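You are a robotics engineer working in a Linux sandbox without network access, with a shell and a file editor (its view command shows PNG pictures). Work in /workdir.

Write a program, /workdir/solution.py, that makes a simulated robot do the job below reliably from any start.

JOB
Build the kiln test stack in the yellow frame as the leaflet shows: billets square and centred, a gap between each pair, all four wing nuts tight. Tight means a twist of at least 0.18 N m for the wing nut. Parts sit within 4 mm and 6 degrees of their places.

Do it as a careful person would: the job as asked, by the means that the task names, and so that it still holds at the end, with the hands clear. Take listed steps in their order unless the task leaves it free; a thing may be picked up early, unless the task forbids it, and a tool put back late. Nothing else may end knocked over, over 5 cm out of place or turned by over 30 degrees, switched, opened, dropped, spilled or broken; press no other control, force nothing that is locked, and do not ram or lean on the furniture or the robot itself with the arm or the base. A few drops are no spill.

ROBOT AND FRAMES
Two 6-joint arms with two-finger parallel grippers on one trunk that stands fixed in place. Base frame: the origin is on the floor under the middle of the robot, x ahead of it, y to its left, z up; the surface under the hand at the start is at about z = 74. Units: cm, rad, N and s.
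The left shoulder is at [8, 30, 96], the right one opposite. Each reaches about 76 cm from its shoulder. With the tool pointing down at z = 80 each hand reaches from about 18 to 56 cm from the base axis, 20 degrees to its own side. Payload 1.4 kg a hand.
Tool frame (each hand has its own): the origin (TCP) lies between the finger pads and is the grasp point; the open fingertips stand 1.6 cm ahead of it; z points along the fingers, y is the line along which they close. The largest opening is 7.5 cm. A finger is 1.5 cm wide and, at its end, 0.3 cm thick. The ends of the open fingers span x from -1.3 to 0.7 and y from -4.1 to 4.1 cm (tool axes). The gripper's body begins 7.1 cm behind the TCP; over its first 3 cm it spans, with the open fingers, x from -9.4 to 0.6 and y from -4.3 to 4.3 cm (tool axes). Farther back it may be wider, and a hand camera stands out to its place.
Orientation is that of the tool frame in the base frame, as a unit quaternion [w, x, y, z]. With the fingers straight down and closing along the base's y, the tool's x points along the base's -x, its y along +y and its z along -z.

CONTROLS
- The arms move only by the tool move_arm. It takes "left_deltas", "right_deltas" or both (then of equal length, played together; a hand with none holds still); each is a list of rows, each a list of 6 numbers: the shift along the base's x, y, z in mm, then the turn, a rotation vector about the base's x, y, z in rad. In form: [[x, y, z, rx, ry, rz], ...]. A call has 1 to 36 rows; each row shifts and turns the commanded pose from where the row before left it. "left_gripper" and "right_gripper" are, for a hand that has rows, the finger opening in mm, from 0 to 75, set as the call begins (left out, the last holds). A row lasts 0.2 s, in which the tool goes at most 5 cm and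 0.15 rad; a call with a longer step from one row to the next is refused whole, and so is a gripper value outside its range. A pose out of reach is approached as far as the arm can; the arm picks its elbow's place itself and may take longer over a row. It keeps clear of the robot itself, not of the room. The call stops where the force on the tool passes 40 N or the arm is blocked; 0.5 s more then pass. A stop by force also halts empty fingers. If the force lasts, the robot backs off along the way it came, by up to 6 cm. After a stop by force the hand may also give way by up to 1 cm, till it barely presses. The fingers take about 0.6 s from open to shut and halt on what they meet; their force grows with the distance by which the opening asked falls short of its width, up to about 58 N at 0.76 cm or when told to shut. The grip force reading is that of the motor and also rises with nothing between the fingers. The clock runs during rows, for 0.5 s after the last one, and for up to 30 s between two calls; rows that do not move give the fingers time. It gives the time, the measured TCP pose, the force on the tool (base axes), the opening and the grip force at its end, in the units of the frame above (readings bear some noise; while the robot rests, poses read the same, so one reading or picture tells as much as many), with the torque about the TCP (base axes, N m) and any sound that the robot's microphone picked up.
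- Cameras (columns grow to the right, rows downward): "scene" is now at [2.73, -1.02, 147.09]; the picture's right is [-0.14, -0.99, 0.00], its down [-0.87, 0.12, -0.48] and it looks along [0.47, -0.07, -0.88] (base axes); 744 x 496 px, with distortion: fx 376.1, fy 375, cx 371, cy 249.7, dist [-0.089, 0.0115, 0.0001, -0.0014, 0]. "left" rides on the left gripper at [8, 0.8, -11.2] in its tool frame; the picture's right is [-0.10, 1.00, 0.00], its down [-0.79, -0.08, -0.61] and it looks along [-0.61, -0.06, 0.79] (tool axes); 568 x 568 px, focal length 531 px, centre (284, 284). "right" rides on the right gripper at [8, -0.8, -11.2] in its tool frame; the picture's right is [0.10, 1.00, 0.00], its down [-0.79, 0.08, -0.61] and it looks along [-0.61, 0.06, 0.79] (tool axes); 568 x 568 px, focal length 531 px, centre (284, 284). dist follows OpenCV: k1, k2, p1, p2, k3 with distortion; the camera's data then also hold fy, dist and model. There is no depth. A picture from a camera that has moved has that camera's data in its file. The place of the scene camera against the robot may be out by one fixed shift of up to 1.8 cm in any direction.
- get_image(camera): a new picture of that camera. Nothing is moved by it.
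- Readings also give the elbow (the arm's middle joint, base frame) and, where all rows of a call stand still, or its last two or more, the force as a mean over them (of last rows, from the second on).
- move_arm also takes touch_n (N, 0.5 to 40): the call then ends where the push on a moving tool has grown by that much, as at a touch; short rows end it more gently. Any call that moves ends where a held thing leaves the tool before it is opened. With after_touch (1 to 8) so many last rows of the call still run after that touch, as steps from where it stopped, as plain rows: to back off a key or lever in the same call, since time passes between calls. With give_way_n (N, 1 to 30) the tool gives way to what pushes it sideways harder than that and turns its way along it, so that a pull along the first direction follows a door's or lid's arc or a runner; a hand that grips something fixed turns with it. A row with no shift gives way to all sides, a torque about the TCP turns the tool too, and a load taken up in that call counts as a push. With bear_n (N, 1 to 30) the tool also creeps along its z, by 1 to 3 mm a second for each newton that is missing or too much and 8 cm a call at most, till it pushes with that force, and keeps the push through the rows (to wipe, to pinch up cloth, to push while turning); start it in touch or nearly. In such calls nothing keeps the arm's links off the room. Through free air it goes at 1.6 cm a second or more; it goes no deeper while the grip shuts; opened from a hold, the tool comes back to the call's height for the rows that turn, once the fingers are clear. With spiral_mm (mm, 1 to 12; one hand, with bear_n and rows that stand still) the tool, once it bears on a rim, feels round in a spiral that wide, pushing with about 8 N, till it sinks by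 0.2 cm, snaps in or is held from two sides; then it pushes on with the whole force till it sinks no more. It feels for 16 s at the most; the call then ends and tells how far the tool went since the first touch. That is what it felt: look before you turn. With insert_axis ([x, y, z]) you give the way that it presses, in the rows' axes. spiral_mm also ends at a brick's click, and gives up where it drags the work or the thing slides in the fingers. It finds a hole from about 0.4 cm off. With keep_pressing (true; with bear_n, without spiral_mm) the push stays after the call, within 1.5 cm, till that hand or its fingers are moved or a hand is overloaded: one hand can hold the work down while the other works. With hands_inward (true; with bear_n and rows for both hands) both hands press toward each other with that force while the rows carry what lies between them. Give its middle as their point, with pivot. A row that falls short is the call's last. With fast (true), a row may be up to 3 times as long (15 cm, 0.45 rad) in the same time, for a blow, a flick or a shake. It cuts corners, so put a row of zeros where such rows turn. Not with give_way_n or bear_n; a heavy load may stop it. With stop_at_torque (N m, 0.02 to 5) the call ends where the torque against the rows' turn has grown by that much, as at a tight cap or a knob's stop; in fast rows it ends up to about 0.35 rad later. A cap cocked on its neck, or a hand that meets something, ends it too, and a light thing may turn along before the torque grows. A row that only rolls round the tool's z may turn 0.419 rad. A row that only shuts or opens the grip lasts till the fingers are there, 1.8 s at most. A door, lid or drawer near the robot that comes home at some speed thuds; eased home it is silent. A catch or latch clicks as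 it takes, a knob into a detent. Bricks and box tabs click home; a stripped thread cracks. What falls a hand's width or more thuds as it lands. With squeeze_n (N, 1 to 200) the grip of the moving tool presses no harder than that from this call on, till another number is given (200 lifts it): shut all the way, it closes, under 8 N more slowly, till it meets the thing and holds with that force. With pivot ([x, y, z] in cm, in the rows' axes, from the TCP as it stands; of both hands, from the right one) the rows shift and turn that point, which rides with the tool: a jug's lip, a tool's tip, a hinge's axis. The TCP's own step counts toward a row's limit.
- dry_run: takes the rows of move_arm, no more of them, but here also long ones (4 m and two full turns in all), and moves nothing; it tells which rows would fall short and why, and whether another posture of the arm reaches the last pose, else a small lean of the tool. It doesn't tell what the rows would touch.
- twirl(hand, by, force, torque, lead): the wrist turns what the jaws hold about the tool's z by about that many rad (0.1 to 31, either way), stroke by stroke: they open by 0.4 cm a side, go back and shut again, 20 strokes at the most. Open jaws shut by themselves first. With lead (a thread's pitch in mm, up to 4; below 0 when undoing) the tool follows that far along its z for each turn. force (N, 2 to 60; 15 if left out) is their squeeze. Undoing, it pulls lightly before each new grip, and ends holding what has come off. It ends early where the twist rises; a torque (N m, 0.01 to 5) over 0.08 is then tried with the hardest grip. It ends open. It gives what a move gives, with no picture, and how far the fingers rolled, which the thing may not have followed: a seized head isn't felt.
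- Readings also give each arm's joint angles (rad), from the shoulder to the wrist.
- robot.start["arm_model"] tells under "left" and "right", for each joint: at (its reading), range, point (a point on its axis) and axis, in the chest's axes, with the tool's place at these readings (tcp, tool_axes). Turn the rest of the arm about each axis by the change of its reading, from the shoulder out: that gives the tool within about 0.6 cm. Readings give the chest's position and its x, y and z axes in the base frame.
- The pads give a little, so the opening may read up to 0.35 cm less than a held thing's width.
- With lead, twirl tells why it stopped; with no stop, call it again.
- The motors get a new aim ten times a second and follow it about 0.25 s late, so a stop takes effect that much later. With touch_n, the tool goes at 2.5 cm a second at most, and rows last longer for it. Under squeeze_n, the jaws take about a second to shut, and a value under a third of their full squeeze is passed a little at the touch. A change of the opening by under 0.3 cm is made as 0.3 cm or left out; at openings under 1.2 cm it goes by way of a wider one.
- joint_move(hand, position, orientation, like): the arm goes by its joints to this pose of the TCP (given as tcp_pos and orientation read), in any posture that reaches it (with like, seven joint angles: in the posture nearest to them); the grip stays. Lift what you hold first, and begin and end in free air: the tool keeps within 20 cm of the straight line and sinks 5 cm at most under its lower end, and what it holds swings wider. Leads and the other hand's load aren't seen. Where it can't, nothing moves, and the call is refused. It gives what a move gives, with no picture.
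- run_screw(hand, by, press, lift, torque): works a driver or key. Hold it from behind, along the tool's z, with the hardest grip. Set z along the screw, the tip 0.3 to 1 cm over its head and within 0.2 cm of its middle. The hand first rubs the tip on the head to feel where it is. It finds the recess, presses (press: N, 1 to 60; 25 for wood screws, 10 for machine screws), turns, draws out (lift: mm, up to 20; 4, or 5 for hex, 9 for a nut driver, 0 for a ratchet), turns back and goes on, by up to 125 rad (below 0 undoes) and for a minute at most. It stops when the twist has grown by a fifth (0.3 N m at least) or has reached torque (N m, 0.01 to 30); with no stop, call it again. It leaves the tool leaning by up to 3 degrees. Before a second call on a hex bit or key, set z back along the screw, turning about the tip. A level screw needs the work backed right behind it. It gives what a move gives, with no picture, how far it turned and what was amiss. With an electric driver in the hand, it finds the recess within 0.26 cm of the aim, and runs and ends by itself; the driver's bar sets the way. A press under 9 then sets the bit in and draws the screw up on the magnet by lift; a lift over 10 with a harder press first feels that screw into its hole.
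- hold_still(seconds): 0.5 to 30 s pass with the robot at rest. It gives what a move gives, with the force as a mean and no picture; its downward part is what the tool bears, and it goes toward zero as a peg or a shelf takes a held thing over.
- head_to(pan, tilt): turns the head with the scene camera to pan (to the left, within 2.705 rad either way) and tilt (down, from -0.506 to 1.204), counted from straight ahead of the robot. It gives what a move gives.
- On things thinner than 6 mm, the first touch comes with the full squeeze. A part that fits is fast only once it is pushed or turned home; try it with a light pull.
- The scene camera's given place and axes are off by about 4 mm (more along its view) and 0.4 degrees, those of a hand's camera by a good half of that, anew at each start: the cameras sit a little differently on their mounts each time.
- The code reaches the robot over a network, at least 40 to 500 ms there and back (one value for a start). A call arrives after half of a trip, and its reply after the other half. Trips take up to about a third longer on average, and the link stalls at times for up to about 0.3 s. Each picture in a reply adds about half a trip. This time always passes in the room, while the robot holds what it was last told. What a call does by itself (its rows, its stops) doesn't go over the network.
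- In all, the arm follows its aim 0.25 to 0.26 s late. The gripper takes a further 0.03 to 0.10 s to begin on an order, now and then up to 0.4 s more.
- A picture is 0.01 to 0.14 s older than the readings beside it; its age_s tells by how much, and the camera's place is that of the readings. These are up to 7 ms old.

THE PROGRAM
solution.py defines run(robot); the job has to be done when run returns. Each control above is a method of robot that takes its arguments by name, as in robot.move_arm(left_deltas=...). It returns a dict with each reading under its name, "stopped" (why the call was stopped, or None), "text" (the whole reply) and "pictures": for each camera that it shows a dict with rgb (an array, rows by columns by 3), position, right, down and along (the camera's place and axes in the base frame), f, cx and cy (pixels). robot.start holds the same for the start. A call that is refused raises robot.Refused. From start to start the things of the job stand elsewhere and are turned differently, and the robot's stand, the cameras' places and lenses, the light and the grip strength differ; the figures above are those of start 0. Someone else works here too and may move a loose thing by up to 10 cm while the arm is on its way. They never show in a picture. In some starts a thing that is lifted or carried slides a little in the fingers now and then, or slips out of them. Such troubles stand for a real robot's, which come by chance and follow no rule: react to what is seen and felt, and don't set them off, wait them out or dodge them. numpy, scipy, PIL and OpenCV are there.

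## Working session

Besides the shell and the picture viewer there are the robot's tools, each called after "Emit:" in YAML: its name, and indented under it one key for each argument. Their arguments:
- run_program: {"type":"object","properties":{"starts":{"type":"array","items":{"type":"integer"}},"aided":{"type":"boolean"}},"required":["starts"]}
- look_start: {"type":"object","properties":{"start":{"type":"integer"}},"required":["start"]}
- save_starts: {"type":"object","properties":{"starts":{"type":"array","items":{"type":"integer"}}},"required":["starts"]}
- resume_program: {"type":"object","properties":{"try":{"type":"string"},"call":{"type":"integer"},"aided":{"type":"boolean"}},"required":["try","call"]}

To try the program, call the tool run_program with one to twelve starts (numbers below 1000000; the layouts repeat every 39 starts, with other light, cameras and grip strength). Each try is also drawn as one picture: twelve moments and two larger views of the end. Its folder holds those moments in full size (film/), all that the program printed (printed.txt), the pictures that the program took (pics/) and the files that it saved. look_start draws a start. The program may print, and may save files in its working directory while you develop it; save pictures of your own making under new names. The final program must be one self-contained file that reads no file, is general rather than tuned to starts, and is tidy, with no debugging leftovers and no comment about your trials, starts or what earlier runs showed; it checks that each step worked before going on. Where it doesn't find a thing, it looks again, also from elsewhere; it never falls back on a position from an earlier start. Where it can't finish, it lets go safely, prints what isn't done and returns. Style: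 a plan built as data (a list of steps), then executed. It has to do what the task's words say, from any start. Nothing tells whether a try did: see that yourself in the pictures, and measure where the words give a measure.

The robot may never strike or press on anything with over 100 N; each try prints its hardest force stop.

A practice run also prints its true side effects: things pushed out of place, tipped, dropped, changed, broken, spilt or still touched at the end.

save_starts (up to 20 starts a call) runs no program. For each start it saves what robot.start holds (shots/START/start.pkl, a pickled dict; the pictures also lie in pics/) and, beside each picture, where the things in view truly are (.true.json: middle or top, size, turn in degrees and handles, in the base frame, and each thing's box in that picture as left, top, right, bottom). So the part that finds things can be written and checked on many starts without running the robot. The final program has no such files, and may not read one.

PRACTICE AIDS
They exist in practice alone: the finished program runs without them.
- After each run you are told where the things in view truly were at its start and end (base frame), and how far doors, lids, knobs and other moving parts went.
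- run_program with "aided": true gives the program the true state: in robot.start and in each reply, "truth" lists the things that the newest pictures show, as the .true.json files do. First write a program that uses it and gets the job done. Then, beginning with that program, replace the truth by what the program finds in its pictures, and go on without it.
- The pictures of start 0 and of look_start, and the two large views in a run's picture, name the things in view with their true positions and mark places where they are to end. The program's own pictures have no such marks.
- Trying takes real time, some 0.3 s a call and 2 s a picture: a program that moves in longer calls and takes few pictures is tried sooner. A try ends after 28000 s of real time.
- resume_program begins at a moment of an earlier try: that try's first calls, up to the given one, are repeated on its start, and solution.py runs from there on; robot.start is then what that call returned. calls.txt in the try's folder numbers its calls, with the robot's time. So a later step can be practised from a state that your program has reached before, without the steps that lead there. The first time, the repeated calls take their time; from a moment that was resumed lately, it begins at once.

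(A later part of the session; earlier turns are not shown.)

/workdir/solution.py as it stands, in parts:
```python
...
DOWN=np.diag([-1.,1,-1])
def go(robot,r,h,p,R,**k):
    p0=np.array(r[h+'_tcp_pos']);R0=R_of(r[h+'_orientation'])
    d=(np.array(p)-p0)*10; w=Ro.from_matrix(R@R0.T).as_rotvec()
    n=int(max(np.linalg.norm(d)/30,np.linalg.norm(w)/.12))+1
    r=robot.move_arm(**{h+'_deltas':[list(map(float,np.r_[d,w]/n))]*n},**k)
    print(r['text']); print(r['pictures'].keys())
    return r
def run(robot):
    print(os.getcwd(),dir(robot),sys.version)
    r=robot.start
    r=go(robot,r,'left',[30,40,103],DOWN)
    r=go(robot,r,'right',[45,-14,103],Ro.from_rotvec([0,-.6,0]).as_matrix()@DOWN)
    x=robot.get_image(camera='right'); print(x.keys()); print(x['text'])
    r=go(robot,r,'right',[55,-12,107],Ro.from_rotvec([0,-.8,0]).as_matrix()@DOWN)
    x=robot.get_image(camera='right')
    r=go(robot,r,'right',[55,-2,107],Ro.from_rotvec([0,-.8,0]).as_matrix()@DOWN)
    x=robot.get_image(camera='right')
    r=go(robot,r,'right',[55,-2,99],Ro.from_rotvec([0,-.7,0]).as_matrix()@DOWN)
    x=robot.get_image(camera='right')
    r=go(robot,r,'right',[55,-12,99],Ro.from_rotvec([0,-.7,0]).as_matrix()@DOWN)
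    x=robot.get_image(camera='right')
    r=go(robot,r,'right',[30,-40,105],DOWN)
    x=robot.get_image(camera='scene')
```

Emit:
run_program:
  starts: [0]
  aided: true

```text
start 0: the program ran to its end; ended at 13 s after 13 calls; force stops 0; side effects: none; picture: runs/004_start0/film.png
truly, at the start (base frame, cm): red-ended billet middle [32.0, 7.5, 75.5], turned 10.0 degrees; red-ended billet middle [34.4, -36.1, 75.5], turned 1.0 degrees; drilled sticker middle [48.9, 15.4, 74.8], turned -2.0 degrees; drilled sticker middle [51.6, -31.9, 74.8], turned -158.0 degrees; green-ended billet middle [31.9, -26.4, 75.2], turned -2.0 degrees; green-ended billet middle [33.9, 25.5, 75.2], turned 12.0 degrees; drilled sticker middle [65.3, 19.7, 74.8], turned -108.0 degrees; drilled sticker middle [61.2, -32.6, 74.8], turned -2.0 degrees; blue-ended billet middle [35.0, 16.1, 74.9], turned 0.0 degrees; blue-ended billet middle [37.5, -46.1, 74.9], turned 3.0 degrees; clamp bar middle [53.5, -10.7, 74.9], turned 3.0 degrees; clamp bar middle [60.6, -4.3, 74.9], turned -3.0 degrees; wing nut middle [27.3, 35.6, 74.8], turned -12.0 degrees; wing nut middle [52.9, 36.2, 74.8], turned -112.0 degrees; wing nut middle [24.2, -54.9, 74.8], turned 59.0 degrees; wing nut middle [38.5, -52.4, 75.1], turned -8.0 degrees
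truly, at the end (base frame, cm): red-ended billet middle [32.0, 7.5, 75.5], turned 10.0 degrees; red-ended billet middle [34.4, -36.1, 75.5], turned 1.0 degrees; drilled sticker middle [48.9, 15.4, 74.8], turned -2.0 degrees; drilled sticker middle [51.6, -31.9, 74.8], turned -158.0 degrees; green-ended billet middle [31.9, -26.4, 75.2], turned -2.0 degrees; green-ended billet middle [33.9, 25.5, 75.2], turned 12.0 degrees; drilled sticker middle [65.3, 19.7, 74.8], turned -108.0 degrees; drilled sticker middle [61.2, -32.6, 74.8], turned -2.0 degrees; blue-ended billet middle [35.0, 16.1, 74.9], turned 0.0 degrees; blue-ended billet middle [37.5, -46.1, 74.9], turned 3.0 degrees; clamp bar middle [53.5, -10.7, 74.9], turned 3.0 degrees; clamp bar middle [60.6, -4.3, 74.9], turned -3.0 degrees; wing nut middle [27.3, 35.6, 74.8], turned -12.0 degrees; wing nut middle [52.9, 36.2, 74.8], turned -112.0 degrees; wing nut middle [24.2, -54.9, 74.8], turned 59.0 degrees; wing nut middle [38.5, -52.4, 75.1], turned -8.0 degrees
3, 1.0, 0.002]
left_force: [-0.7, -0.5, -0.8]
left_ft_torque: [0.01, -0.03, 0.01]
left_width: 7.5
left_finger_force: 0.0
left_joint angles: [-0.346, 0.117, 0.0, 1.503, 1.524, 1.576, -0.34]
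left_elbow: [10.79, 31.7, 122.19]
right_tcp_pos: [55.11, -2.24, 98.35]
right_orientation: [0.342, -0.002, 0.94, -0.01]
right_force: [2.8, 2.3, 0.6]
right_ft_torque: [0.0, -0.02, 0.03]
right_width: 7.5
right_finger_force: 0.0
right_joint angles: [0.592, 0.85, 0.0, 0.696, 0.995, 1.955, 0.469]
right_elbow: [24.09, -17.79, 113.4]
right joints allow a turn about the tool's z of: [1.571, -2.618]
chest position: [-0.01, 0.0, 96.01]
chest axes: [[1.0, 0.0, 0.0], [0.0, 1.0, 0.0], [0.0, 0.0, 1.0]]
head pan, tilt: [-0.138, 1.075]
dict_keys([])
time: 9.3
left_tcp_pos: [29.59, 40.15, 103.02]
left_orientation: [-0.002, -0.003, 1.0, 0.002]
left_force: [-0.8, -0.6, -0.4]
left_ft_torque: [0.03, -0.01, 0.01]
left_width: 7.5
left_finger_force: 0.1
left_joint angles: [-0.346, 0.117, 0.0, 1.503, 1.524, 1.576, -0.34]
left_elbow: [10.79, 31.7, 122.19]
right_tcp_pos: [54.63, -11.62, 98.98]
right_orientation: [0.34, 0.003, 0.941, -0.002]
right_force: [2.3, 1.3, 1.9]
right_ft_torque: [-0.04, 0.02, 0.0]
right_width: 7.5
right_finger_force: 0.0
right_joint angles: [0.419, 0.545, 0.0, 1.19, 0.759, 1.838, 0.335]
right_elbow: [20.27, -23.61, 118.59]
right joints allow a turn about the tool's z of: [1.745, -2.443]
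chest position: [-0.01, 0.0, 96.01]
chest axes: [[1.0, 0.0, 0.0], [0.0, 1.0, 0.0], [0.0, 0.0, 1.0]]
head pan, tilt: [-0.138, 1.075]
dict_keys([])
time: 12.4
left_tcp_pos: [29.59, 40.16, 103.02]
left_orientation: [-0.002, -0.003, 1.0, 0.002]
left_force: [-0.5, -0.8, -0.9]
left_ft_torque: [0.04, 0.03, 0.01]
left_width: 7.5
left_finger_force: 0.0
left_joint angles: [-0.347, 0.117, 0.0, 1.503, 1.524, 1.576, -0.34]
left_elbow: [10.79, 31.7, 122.19]
right_tcp_pos: [32.61, -37.38, 104.51]
right_orientation: [0.038, 0.004, 0.999, 0.005]
right_force: [0.8, -0.1, 1.1]
right_ft_torque: [-0.03, 0.01, -0.06]
right_width: 7.5
right_finger_force: 0.0
right_joint angles: [-0.25, 0.147, 0.0, 1.396, 1.529, 1.543, -0.241]
right_elbow: [11.71, -31.41, 122.12]
right hand out of reach, approached as far as the arm can: row 12 (row 12: joint 4 at its end (1 is at the shoulder); short by 1.0 cm and 0.017 rad)
right joints allow a turn about the tool's z of: [2.443, -1.92]
chest position: [-0.01, 0.0, 96.01]
chest axes: [[1.0, 0.0, 0.0], [0.0, 1.0, 0.0], [0.0, 0.0, 1.0]]
head pan, tilt: [-0.138, 1.075]
dict_keys([])
```

```bash
cd /workdir; ls -R runs/004_start0 | head -70; head -24 runs/004_start0/printed.txt | cut -c1-700; cat runs/004_start0/calls.txt | cut -c1-200
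python3 -c "
import cv2,glob,numpy as np
f=sorted(glob.glob('runs/004_start0/pics/*right.png'))[-5:]
cv2.imwrite('dev/m.png',np.hstack([cv2.imread(x)[::-1,::-1] for x in f[1:4]]))
"
```

```text
runs/004_start0:
calls.txt
film
film.png
pics
printed.txt
solution.py

runs/004_start0/film:
00_0s.png
01_0s.png
02_6s.png
03_6s.png
04_6s.png
05_12s.png
06_12s.png
07_12s.png
08_12s.png
09_12s.png
10_13s.png
11_13s.png

runs/004_start0/pics:
000_left.json
000_left.png
000_right.json
000_right.png
000_scene.json
000_scene.png
003_right.json
003_right.png
005_right.json
005_right.png
008_right.json
008_right.png
010_right.json
010_right.png
012_right.json
012_right.png
015_scene.json
015_scene.png
/workdir/runs/004_start0 ['Refused', '__class__', '__delattr__', '__dict__', '__dir__', '__doc__', '__eq__', '__firstlineno__', '__format__', '__ge__', '__getattr__', '__getattribute__', '__getstate__', '__gt__', '__hash__', '__init__', '__init_subclass__', '__le__', '__lt__', '__module__', '__ne__', '__new__', '__reduce__', '__reduce_ex__', '__repr__', '__setattr__', '__sizeof__', '__static_attributes__', '__str__', '__subclasshook__', '__weakref__', '_answer', '_n', 'start'] 3.13.15 (main, Aug  5 2026, 12:25:43) [GCC 15.3.0]
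time: 1.4
left_tcp_pos: [29.55, 40.13, 103.0]
left_orientation: [-0.003, -0.003, 1.0, 0.002]
left_force: [-1.1, -0.1, -0.6]
left_ft_torque: [0.01, 0.03, 0.05]
left_width: 7.5
left_finger_force: 0.1
left_joint angles: [-0.346, 0.115, 0.0, 1.504, 1.524, 1.574, -0.34]
left_elbow: [10.79, 31.7, 122.19]
right_tcp_pos: [28.0, -18.01, 103.15]
right_orientation: [-0.001, 0.0, 1.0, 0.004]
right_force: [0.6, -0.5, 0.1]
right_ft_torque: [0.03, -0.02, 0.0]
right_width: 7.5
right_finger_force: 0.1
right_joint angles: [0.421, 0.082, 0.0, 1.534, 1.522, 1.562, 0.421]
right_elbow: [9.79, -28.3, 122.3]
left joints allow a turn about the tool's z of: [1.745, -2.618]
chest position: [-0.01, 0.0, 96.01]
chest axes: [[1.0, 0.0, 0.0], [0.0, 1.0, 0.0], [0.0, 0.0, 1.0]]
head pan, tilt: [-0.138, 1.075]
dict_keys([])
time: 3.2
1 1.4 s move_arm
2 3.2 s move_arm
3 3.2 s get_image
4 4.7 s move_arm
5 4.8 s get_image
6 6.2 s move_arm
7 6.3 s get_image
8 7.6 s move_arm
9 7.7 s get_image
10 9.3 s move_arm
11 9.3 s get_image
12 12.4 s move_arm
13 12.5 s get_image
```

View /workdir/dev/m.png

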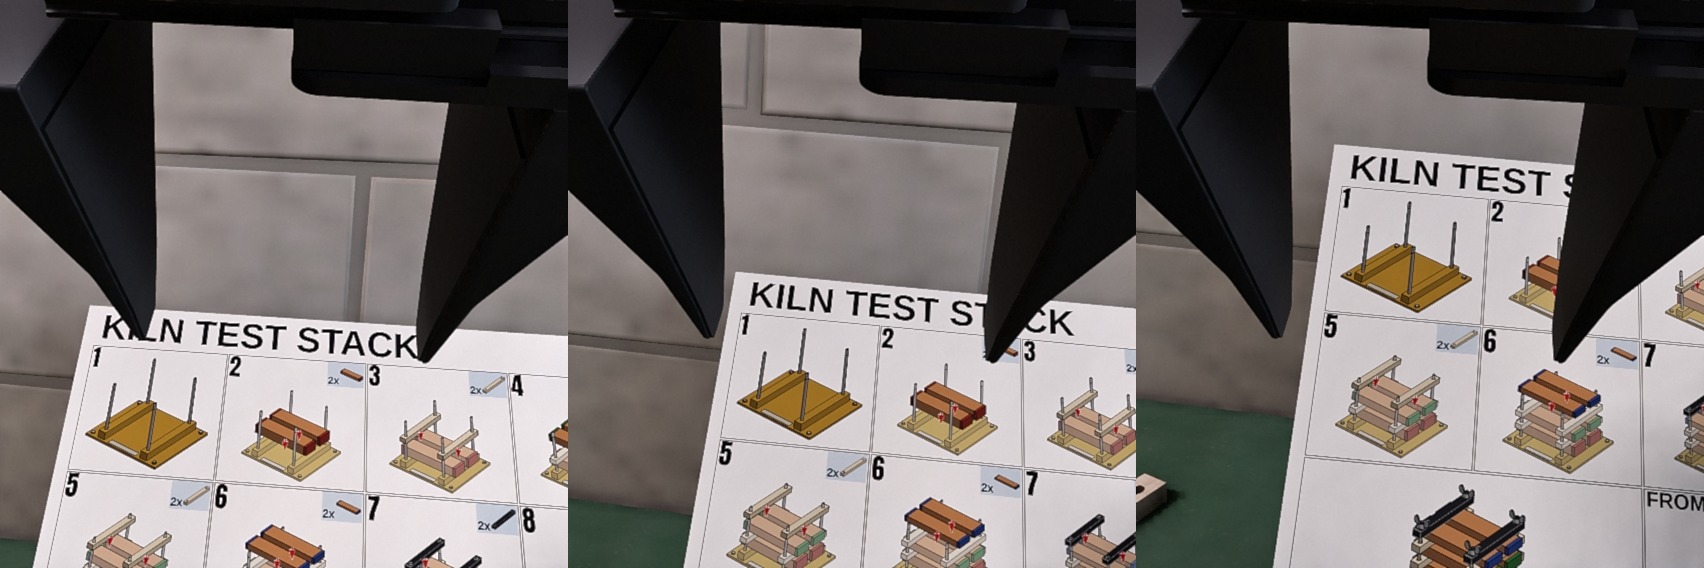

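View /workdir/runs/004_start0/film.png

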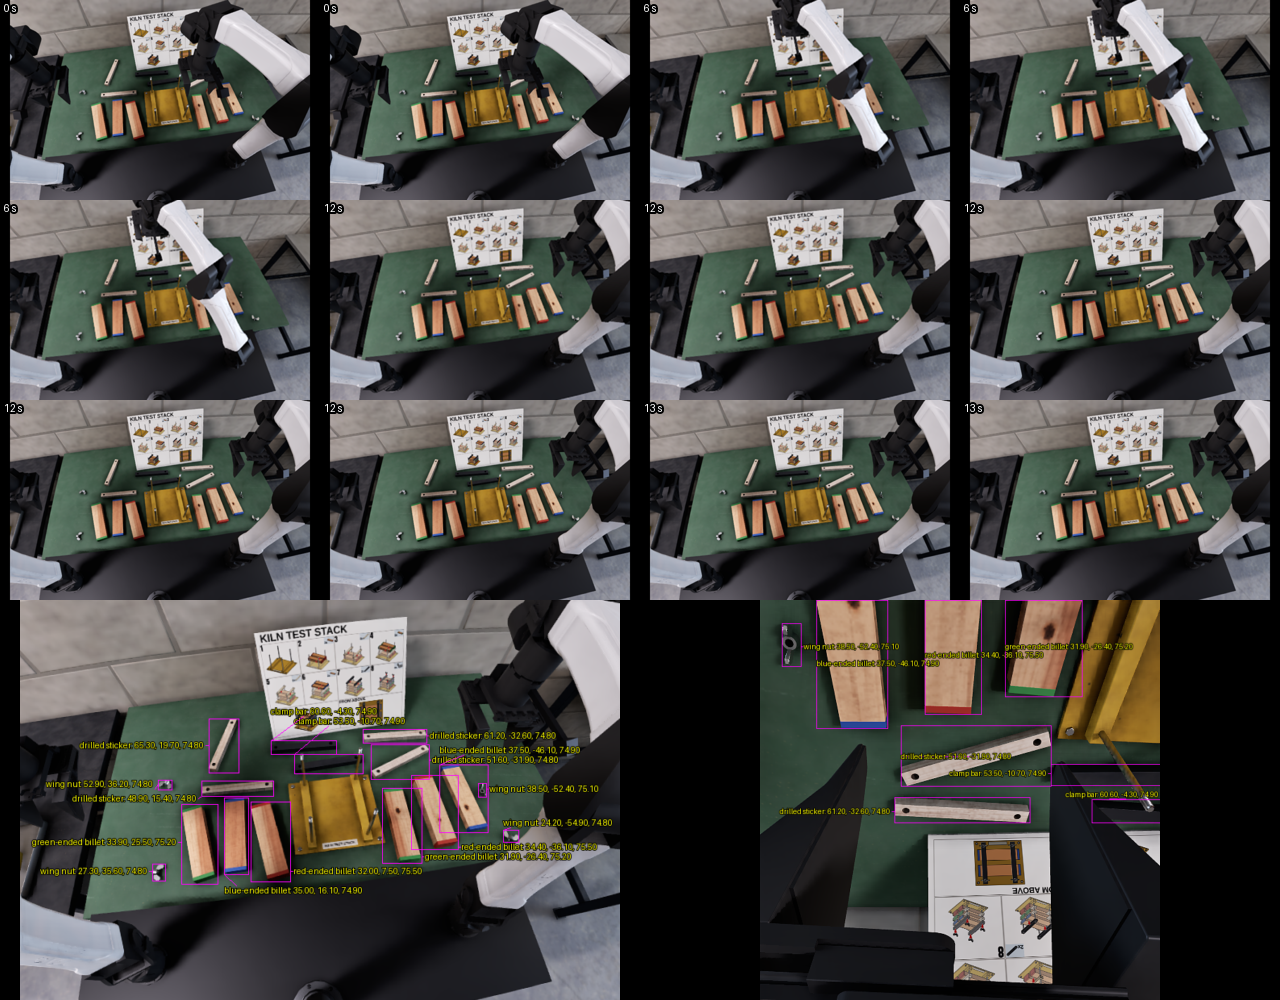

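```bash
cd /workdir; python3 - <<'E'
s=open('solution.py').read()
s=s[:s.index('def run')].replace("print(r['text']); print(r['pictures'].keys())","print(r[h+'_tcp_pos'],r['stopped'])")
s+='''def run(robot):
    r=robot.start
    r=go(robot,r,'left',[30,40,103],DOWN)
    r=go(robot,r,'right',[45,-14,103],Ro.from_rotvec([0,-.6,0]).as_matrix()@DOWN)
    for p,a in (([62,-16,92],.5),([64,-16,88],.5),([64,-2,88],.5),([63,-16,97],.6),([63,-8,97],.6)):
        r=go(robot,r,'right',p,Ro.from_rotvec([0,-a,0]).as_matrix()@DOWN)
        x=robot.get_image(camera='right')
    print(x['text'],x.keys())
    r=go(robot,r,'right',[45,-14,103],Ro.from_rotvec([0,-.6,0]).as_matrix()@DOWN)
    r=go(robot,r,'right',[30,-40,100],DOWN)
    x=robot.get_image(camera='scene')
    print(x['truth'])
'''
open('solution.py','w').write(s)
E
```

```text
(no output)
```

Emit:
run_program:
  starts: [0]
  aided: true

```text
start 0: the program ran to its end; ended at 14 s after 15 calls; force stops 0; side effects: none; picture: runs/005_start0/film.png
truly, at the start (base frame, cm): red-ended billet middle [32.0, 7.5, 75.5], turned 10.0 degrees; red-ended billet middle [34.4, -36.1, 75.5], turned 1.0 degrees; drilled sticker middle [48.9, 15.4, 74.8], turned -2.0 degrees; drilled sticker middle [51.6, -31.9, 74.8], turned -158.0 degrees; green-ended billet middle [31.9, -26.4, 75.2], turned -2.0 degrees; green-ended billet middle [33.9, 25.5, 75.2], turned 12.0 degrees; drilled sticker middle [65.3, 19.7, 74.8], turned -108.0 degrees; drilled sticker middle [61.2, -32.6, 74.8], turned -2.0 degrees; blue-ended billet middle [35.0, 16.1, 74.9], turned 0.0 degrees; blue-ended billet middle [37.5, -46.1, 74.9], turned 3.0 degrees; clamp bar middle [53.5, -10.7, 74.9], turned 3.0 degrees; clamp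 bar middle [60.6, -4.3, 74.9], turned -3.0 degrees; wing nut middle [27.3, 35.6, 74.8], turned -12.0 degrees; wing nut middle [52.9, 36.2, 74.8], turned -112.0 degrees; wing nut middle [24.2, -54.9, 74.8], turned 59.0 degrees; wing nut middle [38.5, -52.4, 75.1], turned -8.0 degrees
truly, at the end (base frame, cm): red-ended billet middle [32.0, 7.5, 75.5], turned 10.0 degrees; red-ended billet middle [34.4, -36.1, 75.5], turned 1.0 degrees; drilled sticker middle [48.9, 15.4, 74.8], turned -2.0 degrees; drilled sticker middle [51.6, -31.9, 74.8], turned -158.0 degrees; green-ended billet middle [31.9, -26.4, 75.2], turned -2.0 degrees; green-ended billet middle [33.9, 25.5, 75.2], turned 12.0 degrees; drilled sticker middle [65.3, 19.7, 74.8], turned -108.0 degrees; drilled sticker middle [61.2, -32.6, 74.8], turned -2.0 degrees; blue-ended billet middle [35.0, 16.1, 74.9], turned 0.0 degrees; blue-ended billet middle [37.5, -46.1, 74.9], turned 3.0 degrees; clamp bar middle [53.5, -10.7, 74.9], turned 3.0 degrees; clamp bar middle [60.6, -4.3, 74.9], turned -3.0 degrees; wing nut middle [27.3, 35.6, 74.8], turned -12.0 degrees; wing nut middle [52.9, 36.2, 74.8], turned -112.0 degrees; wing nut middle [24.2, -54.9, 74.8], turned 59.0 degrees; wing nut middle [38.5, -52.4, 75.1], turned -8.0 degrees
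[29.55, 40.13, 103.0] None
[44.76, -14.11, 103.01] None
[61.83, -15.64, 93.16] None
[61.35, -15.91, 90.57] None
[61.77, -15.52, 91.36] None
[61.76, -15.57, 92.44] None
[61.63, -15.4, 91.76] None
taken dict_keys(['stopped', 'text', 'taken', 'truth', 'pictures'])
[45.46, -13.61, 104.59] None
[29.81, -40.16, 100.33] None
[{'name': 'red-ended billet', 'centre': [32.0, 7.5, 75.5], 'size': [20.0, 5.2, 3.0], 'yaw': 10.0, 'tilt': 0, 'foot_top_z': [74.0, 77.0]}, {'name': 'red-ended billet', 'centre': [34.4, -36.1, 75.5], 'size': [20.0, 5.2, 3.0], 'yaw': 1.0, 'tilt': 0, 'foot_top_z': [74.0, 77.0]}, {'name': 'drilled sticker', 'centre': [48.9, 15.4, 74.8], 'size': [2.2, 19.6, 1.6], 'yaw': -2.0, 'tilt': 0, 'foot_top_z': [74.0, 75.6]}, {'name': 'drilled sticker', 'centre': [51.6, -31.9, 74.8], 'size': [2.2, 19.6, 1.6], 'yaw': -158.0, 'tilt': 0, 'foot_top_z': [74.0, 75.6]}, {'name': 'green-ended billet', 'centre': [31.9, -26.4, 75.2], 'size': [20.0, 5.2, 2.4], 'yaw': -2.0, 'tilt': 0, 'foot_top_z': [74.0, 76.4]}, {'name': 'green-ended billet', 'centre': [33.9, 25.5, 75.2], 'size': [20.0, 5.2, 2.4], 'yaw': 12.0, 'tilt': 0, 'foot_top_z': [74.0, 76.4]}, {'name': 'drilled sticker', 'centre': [65.3, 19.7, 74.8], 'size': [2.2, 19.6, 1.6], 'yaw': -108.0, 'tilt': 0, 'foot_top_z': [74.0, 75.6]}, {'name': 'drilled sticker', 'centre': [61.2, -32.6, 74.8], 'size': [2.2, 19.6, 1.6], 'yaw': -2.0, 'tilt': 0, 'foot_top_z': [74.0, 75.6]}, {'name': 'blue-ended billet', 'centre': [35.0, 16.1, 74.9], 'size': [20.0, 5.2, 1.8], 'yaw': 0.0, 'tilt': 0, 'foot_top_z': [74.0, 75.8]}, {'name': 'blue-ended billet', 'centre': [37.5, -46.1, 74.9], 'size': [20.0, 5.2, 1.8], 'yaw': 3.0, 'tilt': 0, 'foot_top_z': [74.0, 75.8]}, {'name': 'clamp bar', 'centre': [53.5, -10.7, 74.9], 'size': [2.2, 19.6, 1.8], 'yaw': 3.0, 'tilt':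 0, 'foot_top_z': [74.0, 75.8]}, {'name': 'clamp bar', 'centre': [60.6, -4.3, 74.9], 'size': [2.2, 19.6, 1.8], 'yaw': -3.0, 'tilt': 0, 'foot_top_z': [74.0, 75.8]}, {'name': 'wing nut', 'centre': [27.3, 35.6, 74.8], 'size': [4.0, 1.7, 2.2], 'yaw': -12.0, 'tilt': 90, 'foot_top_z': [74.0, 75.7]}, {'name': 'wing nut', 'centre': [52.9, 36.2, 74.8], 'size': [4.0, 1.7, 2.2], 'yaw': -112.0, 'tilt': 90, 'foot_top_z': [74.0, 75.7]}, {'name': 'wing nut', 'centre': [24.2, -54.9, 74.8], 'size': [4.0, 1.7, 2.2], 'yaw': 59.0, 'tilt': 90, 'foot_top_z': [74.0, 75.7]}, {'name': 'wing nut', 'centre': [38.5, -52.4, 75.1], 'size': [4.0, 1.7, 2.2], 'yaw': -8.0, 'tilt': 0, 'foot_top_z': [74.0, 76.2]}]
```

```bash
cd /workdir; python3 -c "
import cv2,glob,numpy as np
f=sorted(glob.glob('runs/005_start0/pics/*right.png'))[-5:]
im=cv2.imread(f[1])[::-1,::-1]
cv2.imwrite('dev/m.png',cv2.resize(im,None,fx=2,fy=2,interpolation=cv2.INTER_CUBIC))
"
```

```text
(no output)
```

View /workdir/dev/m.png

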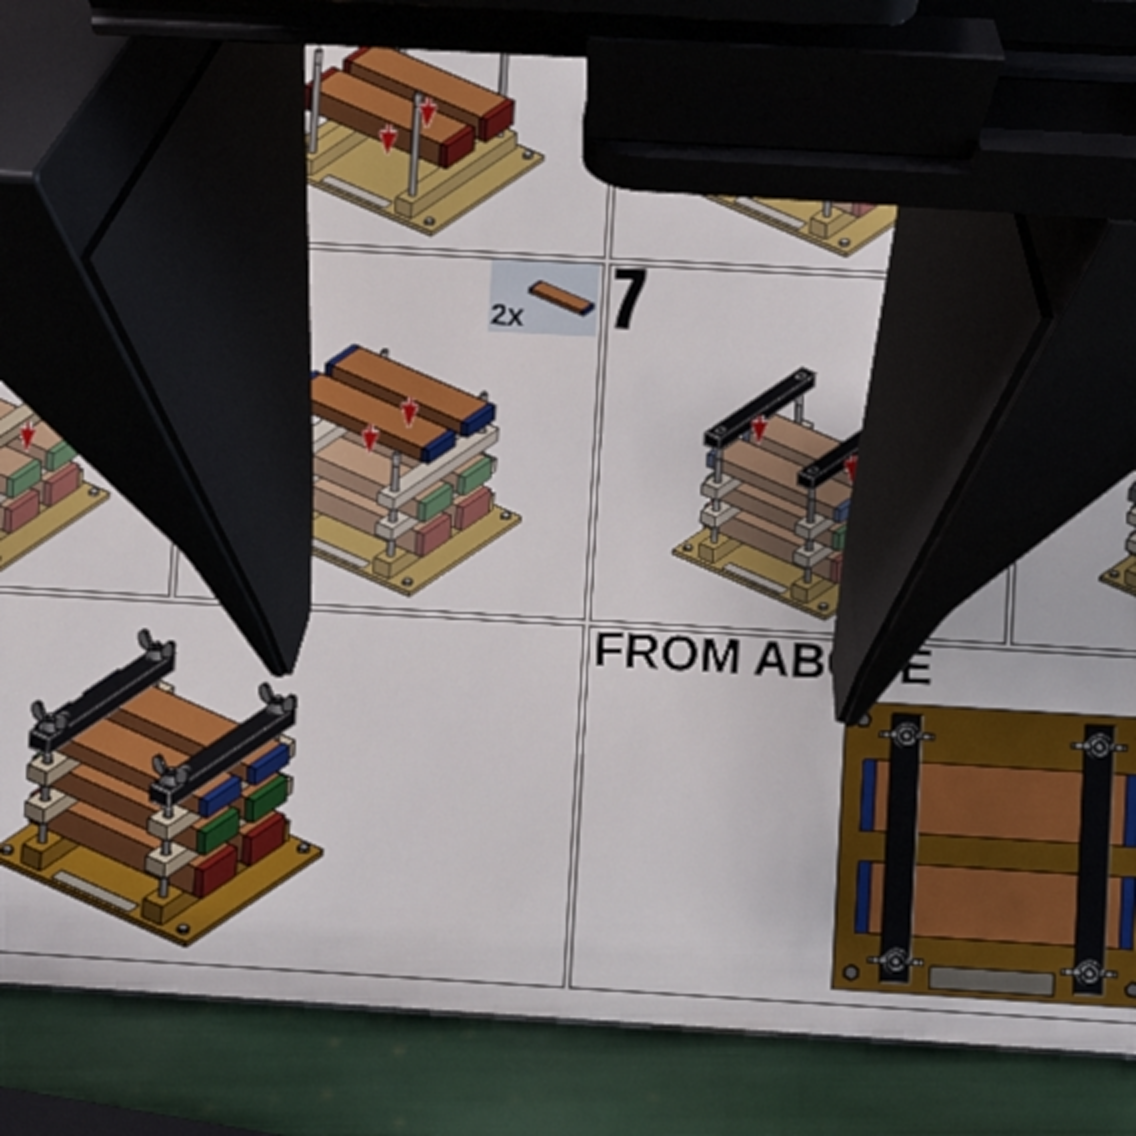

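```bash
cd /workdir; cat > dev/lib.py <<'E'
import numpy as np, pickle, json, cv2, time
from scipy.spatial.transform import Rotation as Ro
np.set_printoptions(precision=2,suppress=True,linewidth=170)
def R_of(q): return Ro.from_quat([q[1],q[2],q[3],q[0]]).as_matrix()
def rot(v): return cv2.Rodrigues(np.asarray(v,float))[0]
def rv(R): return Ro.from_matrix(R).as_rotvec()
def Rz(a): return rot([0,0,a])
def Ry(a): return rot([0,a,0])
def Rx(a): return rot([a,0,0])
DOWN=np.diag([-1.,1,-1])
J=[0,1,3,4,5,6]
MODEL=pickle.load(open('/workdir/shots/0/start.pkl','rb'))['arm_model']
class Kin:
    def __init__(s,h,model=MODEL):
        m=model[h]; c=np.array([0,0,96.])
        s.q0=np.array(m['at'])[J]; s.rng=np.array(m['range'])[J]
        s.pt=np.array(m['point'])[J]+c; s.ax=np.array(m['axis'])[J]; s.ax/=np.linalg.norm(s.ax,axis=1)[:,None]
        s.p0=np.array(m['tcp'])+c; s.R0=Ro.from_matrix(np.array(m['tool_axes']).T).as_matrix()
    def fk(s,q,jac=False):
        R=np.eye(3);t=np.zeros(3);A=[];P=[]
        for i in range(6):
            A.append(R@s.ax[i]);P.append(R@s.pt[i]+t)
            Ri=rot(s.ax[i]*(q[i]-s.q0[i])); t=R@(s.pt[i]-Ri@s.pt[i])+t; R=R@Ri
        p=R@s.p0+t; R=R@s.R0
        if not jac: return p,R
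        A=np.array(A);P=np.array(P)
        return p,R,np.vstack([np.cross(A,p-P).T,A.T]),P
    def ik(s,p,R,q=None,margin=0.02):
        q=s.q0.copy() if q is None else np.array(q,float)
        W=np.array([1,1,1,20,20,20.])
        for i in range(60):
            pp,RR,Jm,_=s.fk(q,True)
            e=np.r_[p-pp,rv(R@RR.T)]*W
            if np.linalg.norm(e)<1e-3: break
            Jw=Jm*W[:,None]
            d=np.linalg.solve(Jw.T@Jw+np.eye(6)*.5,Jw.T@e); d*=min(1,.4/np.abs(d).max())
            q=np.clip(q+d,s.rng[:,0]+margin,s.rng[:,1]-margin)
        return q,np.linalg.norm(e)
KIN={h:Kin(h) for h in('left','right')}
class Bot:
    def __init__(s,robot):
        s.robot=robot; s.r=robot.start; s.log=[]; s.out=open('log.txt','w')
        s.cmd={h:s.pose(h) for h in('left','right')}
    def say(s,*a): print(*a,file=s.out,flush=True)
    def pose(s,h): return np.array(s.r[h+'_tcp_pos']),R_of(s.r[h+'_orientation'])
    def q(s,h): return np.array(s.r[h+'_joint angles'])[J]
    def call(s,name,**k):
        r=getattr(s.robot,name)(**k)
        if 'left_tcp_pos' in r: s.r=r
        s.log.append((name,k,dict(r),dict(s.cmd)))
        return r
    def save(s): pickle.dump(s.log,open('log.pkl','wb'))
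    def rows(s,h,rows,grip=None,**k):
        rows=np.array(rows,float).reshape(-1,6)
        p,R=s.cmd[h]
        for r in rows: p=p+r[:3]/10; R=rot(r[3:])@R
        s.cmd[h]=(p,R)
        if grip is not None: k[h+'_gripper']=grip
        return s.call('move_arm',**{h+'_deltas':rows.tolist()},**k)
    def go(s,h,p,R,step=30,hold=0,**k):
        p0,R0=s.cmd[h]
        d=(np.array(p)-p0)*10; w=rv(R@R0.T)
        n=int(max(np.linalg.norm(d)/step,np.linalg.norm(w)/.12))+1
        r=s.rows(h,[np.r_[d,w]/n]*n+[np.zeros(6)]*hold,**k)
        s.rep(h); return r
    def rep(s,h,tag=''):
        p,R=s.pose(h);pc,Rc=s.cmd[h]
        ex=[l for l in s.r['text'].split('\n') if not l.startswith(('left_','right_','chest','head','time','left joints','right joints'))]
        s.say(tag,h[0],'t',s.r['time'],'cmd',pc,'err mm',(p-pc)*10,'deg',np.degrees(rv(R@Rc.T)),'F',s.r[h+'_force'],'w',s.r[h+'_width'],s.r['stopped'] or '',*ex)
    def pic(s,c):
        r=s.call('get_image',camera=c); s.log[-1][2]['reading']={k:v for k,v in s.r.items() if k!='pictures'}; return r['pictures'][c]
E
cat > solution.py <<'E'
import sys; sys.path.insert(0,'/workdir/dev')
from lib import *
def run(robot):
    b=Bot(robot); h='right'
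    b.go('left',[30,35,98],DOWN)
    b.go(h,[36,-10,96],DOWN)
    for i in range(3): b.rows(h,np.zeros(6)); b.rep(h,'zero')
    b.call('hold_still',seconds=2); b.rep(h,'hold')
    for d in ([1,0,0],[-1,0,0],[0,1,0],[0,-1,0],[0,0,1],[0,0,-1]):
        for i in range(6): b.rows(h,np.r_[np.array(d)*1.5,0,0,0]); b.rep(h,str(d))
    for d in ([0,0,1],[0,0,-1]):
        for i in range(5): b.rows(h,np.r_[0,0,0,np.array(d)*.01]); b.rep(h,'r'+str(d))
    b.save()
E
cd dev; python3 -c "
from lib import *
for h in ['right']:
  for z in (76,85,90,95,100):
   for tilt in (0,.3,.6):
    s=''
    for r in range(8,72,2):
        q,e=KIN[h].ik(np.array([6+r,-30,z]),Ry(-tilt)@DOWN); s+='#' if e<.01 else '.'
    print(z,tilt,s)
print('      ',''.join(str(r//10) for r in range(8,72,2)))
"
```

```text
76 0 #####################...........
76 0.3 ...######################.......
76 0.6 .......#####################....
85 0 ####################............
85 0.3 ########################........
85 0.6 .###########################....
90 0 ###################.............
90 0.3 #######################.........
90 0.6 ###########################.....
95 0 #################...............
95 0.3 ######################..........
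95 0.6 ##########################......
100 0 ..############..................
100 0.3 ####################............
100 0.6 #########################.......
       01111122222333334444455555666667
```

Emit:
run_program:
  starts: [0]

```text
start 0: the program ran to its end; ended at 45 s after 52 calls; force stops 0; side effects: none; picture: runs/006_start0/film.png
truly, at the start (base frame, cm): red-ended billet middle [32.0, 7.5, 75.5], turned 10.0 degrees; red-ended billet middle [34.4, -36.1, 75.5], turned 1.0 degrees; drilled sticker middle [48.9, 15.4, 74.8], turned -2.0 degrees; drilled sticker middle [51.6, -31.9, 74.8], turned -158.0 degrees; green-ended billet middle [31.9, -26.4, 75.2], turned -2.0 degrees; green-ended billet middle [33.9, 25.5, 75.2], turned 12.0 degrees; drilled sticker middle [65.3, 19.7, 74.8], turned -108.0 degrees; drilled sticker middle [61.2, -32.6, 74.8], turned -2.0 degrees; blue-ended billet middle [35.0, 16.1, 74.9], turned 0.0 degrees; blue-ended billet middle [37.5, -46.1, 74.9], turned 3.0 degrees; clamp bar middle [53.5, -10.7, 74.9], turned 3.0 degrees; clamp bar middle [60.6, -4.3, 74.9], turned -3.0 degrees; wing nut middle [27.3, 35.6, 74.8], turned -12.0 degrees; wing nut middle [52.9, 36.2, 74.8], turned -112.0 degrees; wing nut middle [24.2, -54.9, 74.8], turned 59.0 degrees; wing nut middle [38.5, -52.4, 75.1], turned -8.0 degrees
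truly, at the end (base frame, cm): red-ended billet middle [32.0, 7.5, 75.5], turned 10.0 degrees; red-ended billet middle [34.4, -36.1, 75.5], turned 1.0 degrees; drilled sticker middle [48.9, 15.4, 74.8], turned -2.0 degrees; drilled sticker middle [51.6, -31.9, 74.8], turned -158.0 degrees; green-ended billet middle [31.9, -26.4, 75.2], turned -2.0 degrees; green-ended billet middle [33.9, 25.5, 75.2], turned 12.0 degrees; drilled sticker middle [65.3, 19.7, 74.8], turned -108.0 degrees; drilled sticker middle [61.2, -32.6, 74.8], turned -2.0 degrees; blue-ended billet middle [35.0, 16.1, 74.9], turned 0.0 degrees; clamp bar middle [53.5, -10.7, 74.9], turned 3.0 degrees; clamp bar middle [60.6, -4.3, 74.9], turned -3.0 degrees; wing nut middle [27.3, 35.6, 74.8], turned -12.0 degrees; wing nut middle [52.9, 36.2, 74.8], turned -112.0 degrees; wing nut middle [24.2, -54.9, 74.8], turned 59.0 degrees; leaflet middle [75.4, -15.9, 87.3], turned -87.0 degrees
```

```bash
cd /workdir; cat $(ls -d runs/* | tail -1)/log.txt | cut -c1-170
```

```text
 l t 1.2 cmd [30. 35. 98.] err mm [ 0.1  0.9 -0.2] deg [0.34 0.23 0.23] F [0.7, 0.4, 0.6] w 7.5 
 r t 2.9 cmd [ 36. -10.  96.] err mm [-2.2 -1.8  2.2] deg [ 0.46 -0.    0.  ] F [1.3, -0.8, 1.0] w 7.5 
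zero r t 3.7 cmd [ 36. -10.  96.] err mm [-2.2 -1.7  2.1] deg [ 0.46 -0.    0.  ] F [0.4, -0.5, 0.0] w 7.5 
zero r t 4.4 cmd [ 36. -10.  96.] err mm [-2.2 -1.6  2.1] deg [ 0.46 -0.    0.  ] F [-0.4, -0.6, 0.1] w 7.5 
zero r t 5.2 cmd [ 36. -10.  96.] err mm [-2.2 -1.6  2.1] deg [ 0.46 -0.    0.  ] F [-0.5, -0.6, 0.3] w 7.5 
hold r t 7.8 cmd [ 36. -10.  96.] err mm [-2.2 -1.5  2. ] deg [ 0.46 -0.    0.  ] F [-0.4, -0.3, -0.7] w 7.5 
[1, 0, 0] r t 8.8 cmd [ 36.15 -10.    96.  ] err mm [-3.  -1.2  1.3] deg [ 0.46 -0.    0.  ] F [-0.7, -1.3, -0.5] w 7.5 
[1, 0, 0] r t 9.6 cmd [ 36.3 -10.   96. ] err mm [-2.1 -0.9  1.6] deg [ 0.46 -0.11 -0.11] F [-3.4, -1.7, -1.1] w 7.5 
[1, 0, 0] r t 10.4 cmd [ 36.45 -10.    96.  ] err mm [-2.6 -0.6  1.5] deg [ 0.57 -0.11 -0.11] F [-1.6, -0.7, -0.4] w 7.5 
[1, 0, 0] r t 11.1 cmd [ 36.6 -10.   96. ] err mm [-2.1 -0.1  1. ] deg [ 0.46 -0.11 -0.11] F [-1.5, -0.1, -0.3] w 7.5 
[1, 0, 0] r t 11.9 cmd [ 36.75 -10.    96.  ] err mm [-2.2  0.8  1.9] deg [ 0.57 -0.23 -0.11] F [-1.9, -0.3, -1.1] w 7.5 
[1, 0, 0] r t 12.7 cmd [ 36.9 -10.   96. ] err mm [-2.8  0.6  1.4] deg [ 0.57 -0.23 -0.11] F [-0.6, -1.5, 0.1] w 7.5 
[-1, 0, 0] r t 13.5 cmd [ 36.75 -10.    96.  ] err mm [-1.2  0.9  1.4] deg [ 0.57 -0.23 -0.11] F [-1.4, -1.2, 0.6] w 7.5 
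[-1, 0, 0] r t 14.3 cmd [ 36.6 -10.   96. ] err mm [-0.2  1.8  1.5] deg [ 0.57 -0.34 -0.  ] F [1.5, 0.1, 0.0] w 7.5 
[-1, 0, 0] r t 15.1 cmd [ 36.45 -10.    96.  ] err mm [-0.2  1.7  0.2] deg [ 0.46 -0.    0.11] F [2.2, 0.5, 0.9] w 7.5 
[-1, 0, 0] r t 15.9 cmd [ 36.3 -10.   96. ] err mm [ 0.   0.4 -1.5] deg [0.34 0.34 0.  ] F [0.3, 0.5, 0.2] w 7.5 
[-1, 0, 0] r t 16.7 cmd [ 36.15 -10.    96.  ] err mm [ 0.4  0.2 -2.9] deg [0.11 0.57 0.11] F [0.8, 1.7, 0.3] w 7.5 
[-1, 0, 0] r t 17.4 cmd [ 36. -10.  96.] err mm [-0.2 -0.6 -3.1] deg [-0.    0.8   0.11] F [1.6, 0.9, 0.8] w 7.5 
[0, 1, 0] r t 18.2 cmd [36.   -9.85 96.  ] err mm [-0.8 -1.4 -3. ] deg [-0.   0.8  0. ] F [0.3, -0.1, 0.3] w 7.5 
[0, 1, 0] r t 19.2 cmd [36.  -9.7 96. ] err mm [-1.6 -1.2 -3. ] deg [-0.    0.8   0.11] F [1.1, -0.3, 0.4] w 7.5 
[0, 1, 0] r t 20.0 cmd [36.   -9.55 96.  ] err mm [-2.3 -1.9 -3.2] deg [-0.    0.8   0.11] F [-1.2, -0.1, 0.1] w 7.5 
[0, 1, 0] r t 20.8 cmd [36.  -9.4 96. ] err mm [-1.6 -2.4 -2. ] deg [0.11 0.57 0.11] F [-0.7, -1.2, -1.3] w 7.5 
[0, 1, 0] r t 21.5 cmd [36.   -9.25 96.  ] err mm [-1.6 -1.6 -1.3] deg [0.34 0.34 0.11] F [-1.2, -0.7, 0.6] w 7.5 
[0, 1, 0] r t 22.3 cmd [36.  -9.1 96. ] err mm [ 0.3 -1.7  0.9] deg [ 0.46 -0.11  0.11] F [-1.0, -1.5, 0.2] w 7.5 
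[0, -1, 0] r t 23.1 cmd [36.   -9.25 96.  ] err mm [ 0.5 -0.3  1. ] deg [ 0.57 -0.11  0.11] F [-0.4, -0.5, -0.6] w 7.5 
[0, -1, 0] r t 23.9 cmd [36.  -9.4 96. ] err mm [0.7 0.3 0.8] deg [ 0.46 -0.11 -0.  ] F [0.6, -0.3, -0.3] w 7.5 
[0, -1, 0] r t 24.7 cmd [36.   -9.55 96.  ] err mm [0.8 1.8 0.9] deg [ 0.57 -0.11 -0.11] F [0.9, -0.1, 0.7] w 7.5 
[0, -1, 0] r t 25.5 cmd [36.  -9.7 96. ] err mm [0.9 2.7 0.4] deg [ 0.46 -0.   -0.11] F [0.3, -0.5, 1.3] w 7.5 
[0, -1, 0] r t 26.3 cmd [36.   -9.85 96.  ] err mm [-0.6  2.4 -1.9] deg [0.23 0.46 0.  ] F [0.4, 0.4, -0.1] w 7.5 
[0, -1, 0] r t 27.1 cmd [ 36. -10.  96.] err mm [-0.5  3.2 -2.3] deg [0.23 0.46 0.  ] F [0.2, 0.3, -0.3] w 7.5 
[0, 0, 1] r t 27.9 cmd [ 36.   -10.    96.15] err mm [-0.5  3.1 -3.6] deg [0.23 0.46 0.  ] F [0.4, 1.0, 1.1] w 7.5 
[0, 0, 1] r t 28.7 cmd [ 36.  -10.   96.3] err mm [-0.8  2.9 -5.1] deg [0.23 0.46 0.  ] F [0.5, 0.8, -0.3] w 7.5 
[0, 0, 1] r t 29.4 cmd [ 36.   -10.    96.45] err mm [-1.7  1.3 -6.1] deg [-0.   0.8  0. ] F [-0.2, 0.5, -0.6] w 7.5 
[0, 0, 1] r t 30.2 cmd [ 36.  -10.   96.6] err mm [-1.8  1.3 -5.6] deg [-0.   0.8  0. ] F [-0.8, -1.0, -0.3] w 7.5 
[0, 0, 1] r t 31.0 cmd [ 36.   -10.    96.75] err mm [-1.1  1.5 -4.5] deg [0.11 0.69 0.  ] F [-0.7, 0.8, -0.1] w 7.5 
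[0, 0, 1] r t 31.8 cmd [ 36.  -10.   96.9] err mm [-1.9  1.6 -5.5] deg [-0.   0.8  0. ] F [-0.1, 0.8, -0.6] w 7.5 
[0, 0, -1] r t 32.6 cmd [ 36.   -10.    96.75] err mm [-1.5  1.5 -4.1] deg [-0.   0.8  0. ] F [0.2, -0.4, 0.0] w 7.5 
[0, 0, -1] r t 33.4 cmd [ 36.  -10.   96.6] err mm [-1.4  1.6 -2.8] deg [0.11 0.69 0.  ] F [0.0, 0.2, 0.1] w 7.5 
[0, 0, -1] r t 34.2 cmd [ 36.   -10.    96.45] err mm [-1.2  1.8 -3. ] deg [0.11 0.57 0.  ] F [0.6, 1.5, -0.3] w 7.5 
[0, 0, -1] r t 35.0 cmd [ 36.  -10.   96.3] err mm [-1.   1.7 -2.7] deg [0.11 0.57 0.  ] F [1.7, 1.0, 0.7] w 7.5 
[0, 0, -1] r t 35.7 cmd [ 36.   -10.    96.15] err mm [-1.4  1.6 -3.4] deg [0.11 0.69 0.  ] F [0.8, 1.1, 0.4] w 7.5 
[0, 0, -1] r t 36.5 cmd [ 36. -10.  96.] err mm [-1.5  1.7 -2.8] deg [0.11 0.57 0.  ] F [1.9, 1.0, 0.0] w 7.5 
r[0, 0, 1] r t 37.3 cmd [ 36. -10.  96.] err mm [-2.2  0.9 -2.7] deg [-0.    0.92 -0.11] F [-0.9, 0.3, -0.3] w 7.5 
r[0, 0, 1] r t 38.2 cmd [ 36. -10.  96.] err mm [-1.4  0.  -3. ] deg [-0.12  0.69 -0.23] F [-1.2, 0.7, -0.3] w 7.5 
r[0, 0, 1] r t 39.0 cmd [ 36. -10.  96.] err mm [-1.5 -0.5 -2.9] deg [-0.12  0.69 -0.23] F [-0.5, 0.9, -0.2] w 7.5 
r[0, 0, 1] r t 39.8 cmd [ 36. -10.  96.] err mm [-1.2 -0.6 -2.7] deg [-0.13  0.57 -0.34] F [0.4, -0.3, 0.2] w 7.5 
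r[0, 0, 1] r t 40.6 cmd [ 36. -10.  96.] err mm [-1.8 -0.2 -2.9] deg [-0.24  0.57 -0.46] F [-0.6, -0.4, -0.5] w 7.5 
r[0, 0, -1] r t 41.4 cmd [ 36. -10.  96.] err mm [-0.4 -0.7 -2.5] deg [-0.01  0.46 -0.  ] F [1.3, 0.8, 0.4] w 7.5 
r[0, 0, -1] r t 42.1 cmd [ 36. -10.  96.] err mm [-1.  -0.7 -2.6] deg [-0.24  0.57  0.34] F [-2.5, -1.9, -1.6] w 7.5 
r[0, 0, -1] r t 42.9 cmd [ 36. -10.  96.] err mm [-0.1 -0.4 -3.2] deg [-0.12  0.34  0.34] F [-0.4, 0.0, -0.1] w 7.5 
r[0, 0, -1] r t 43.7 cmd [ 36. -10.  96.] err mm [-0.7  0.4 -3.2] deg [-0.35  0.46  0.23] F [-0.6, -1.5, -0.2] w 7.5 
r[0, 0, -1] r t 44.5 cmd [ 36. -10.  96.] err mm [ 0.1  0.8 -3. ] deg [-0.11  0.34  0.69] F [1.0, 0.1, 0.4] w 7.5 
```

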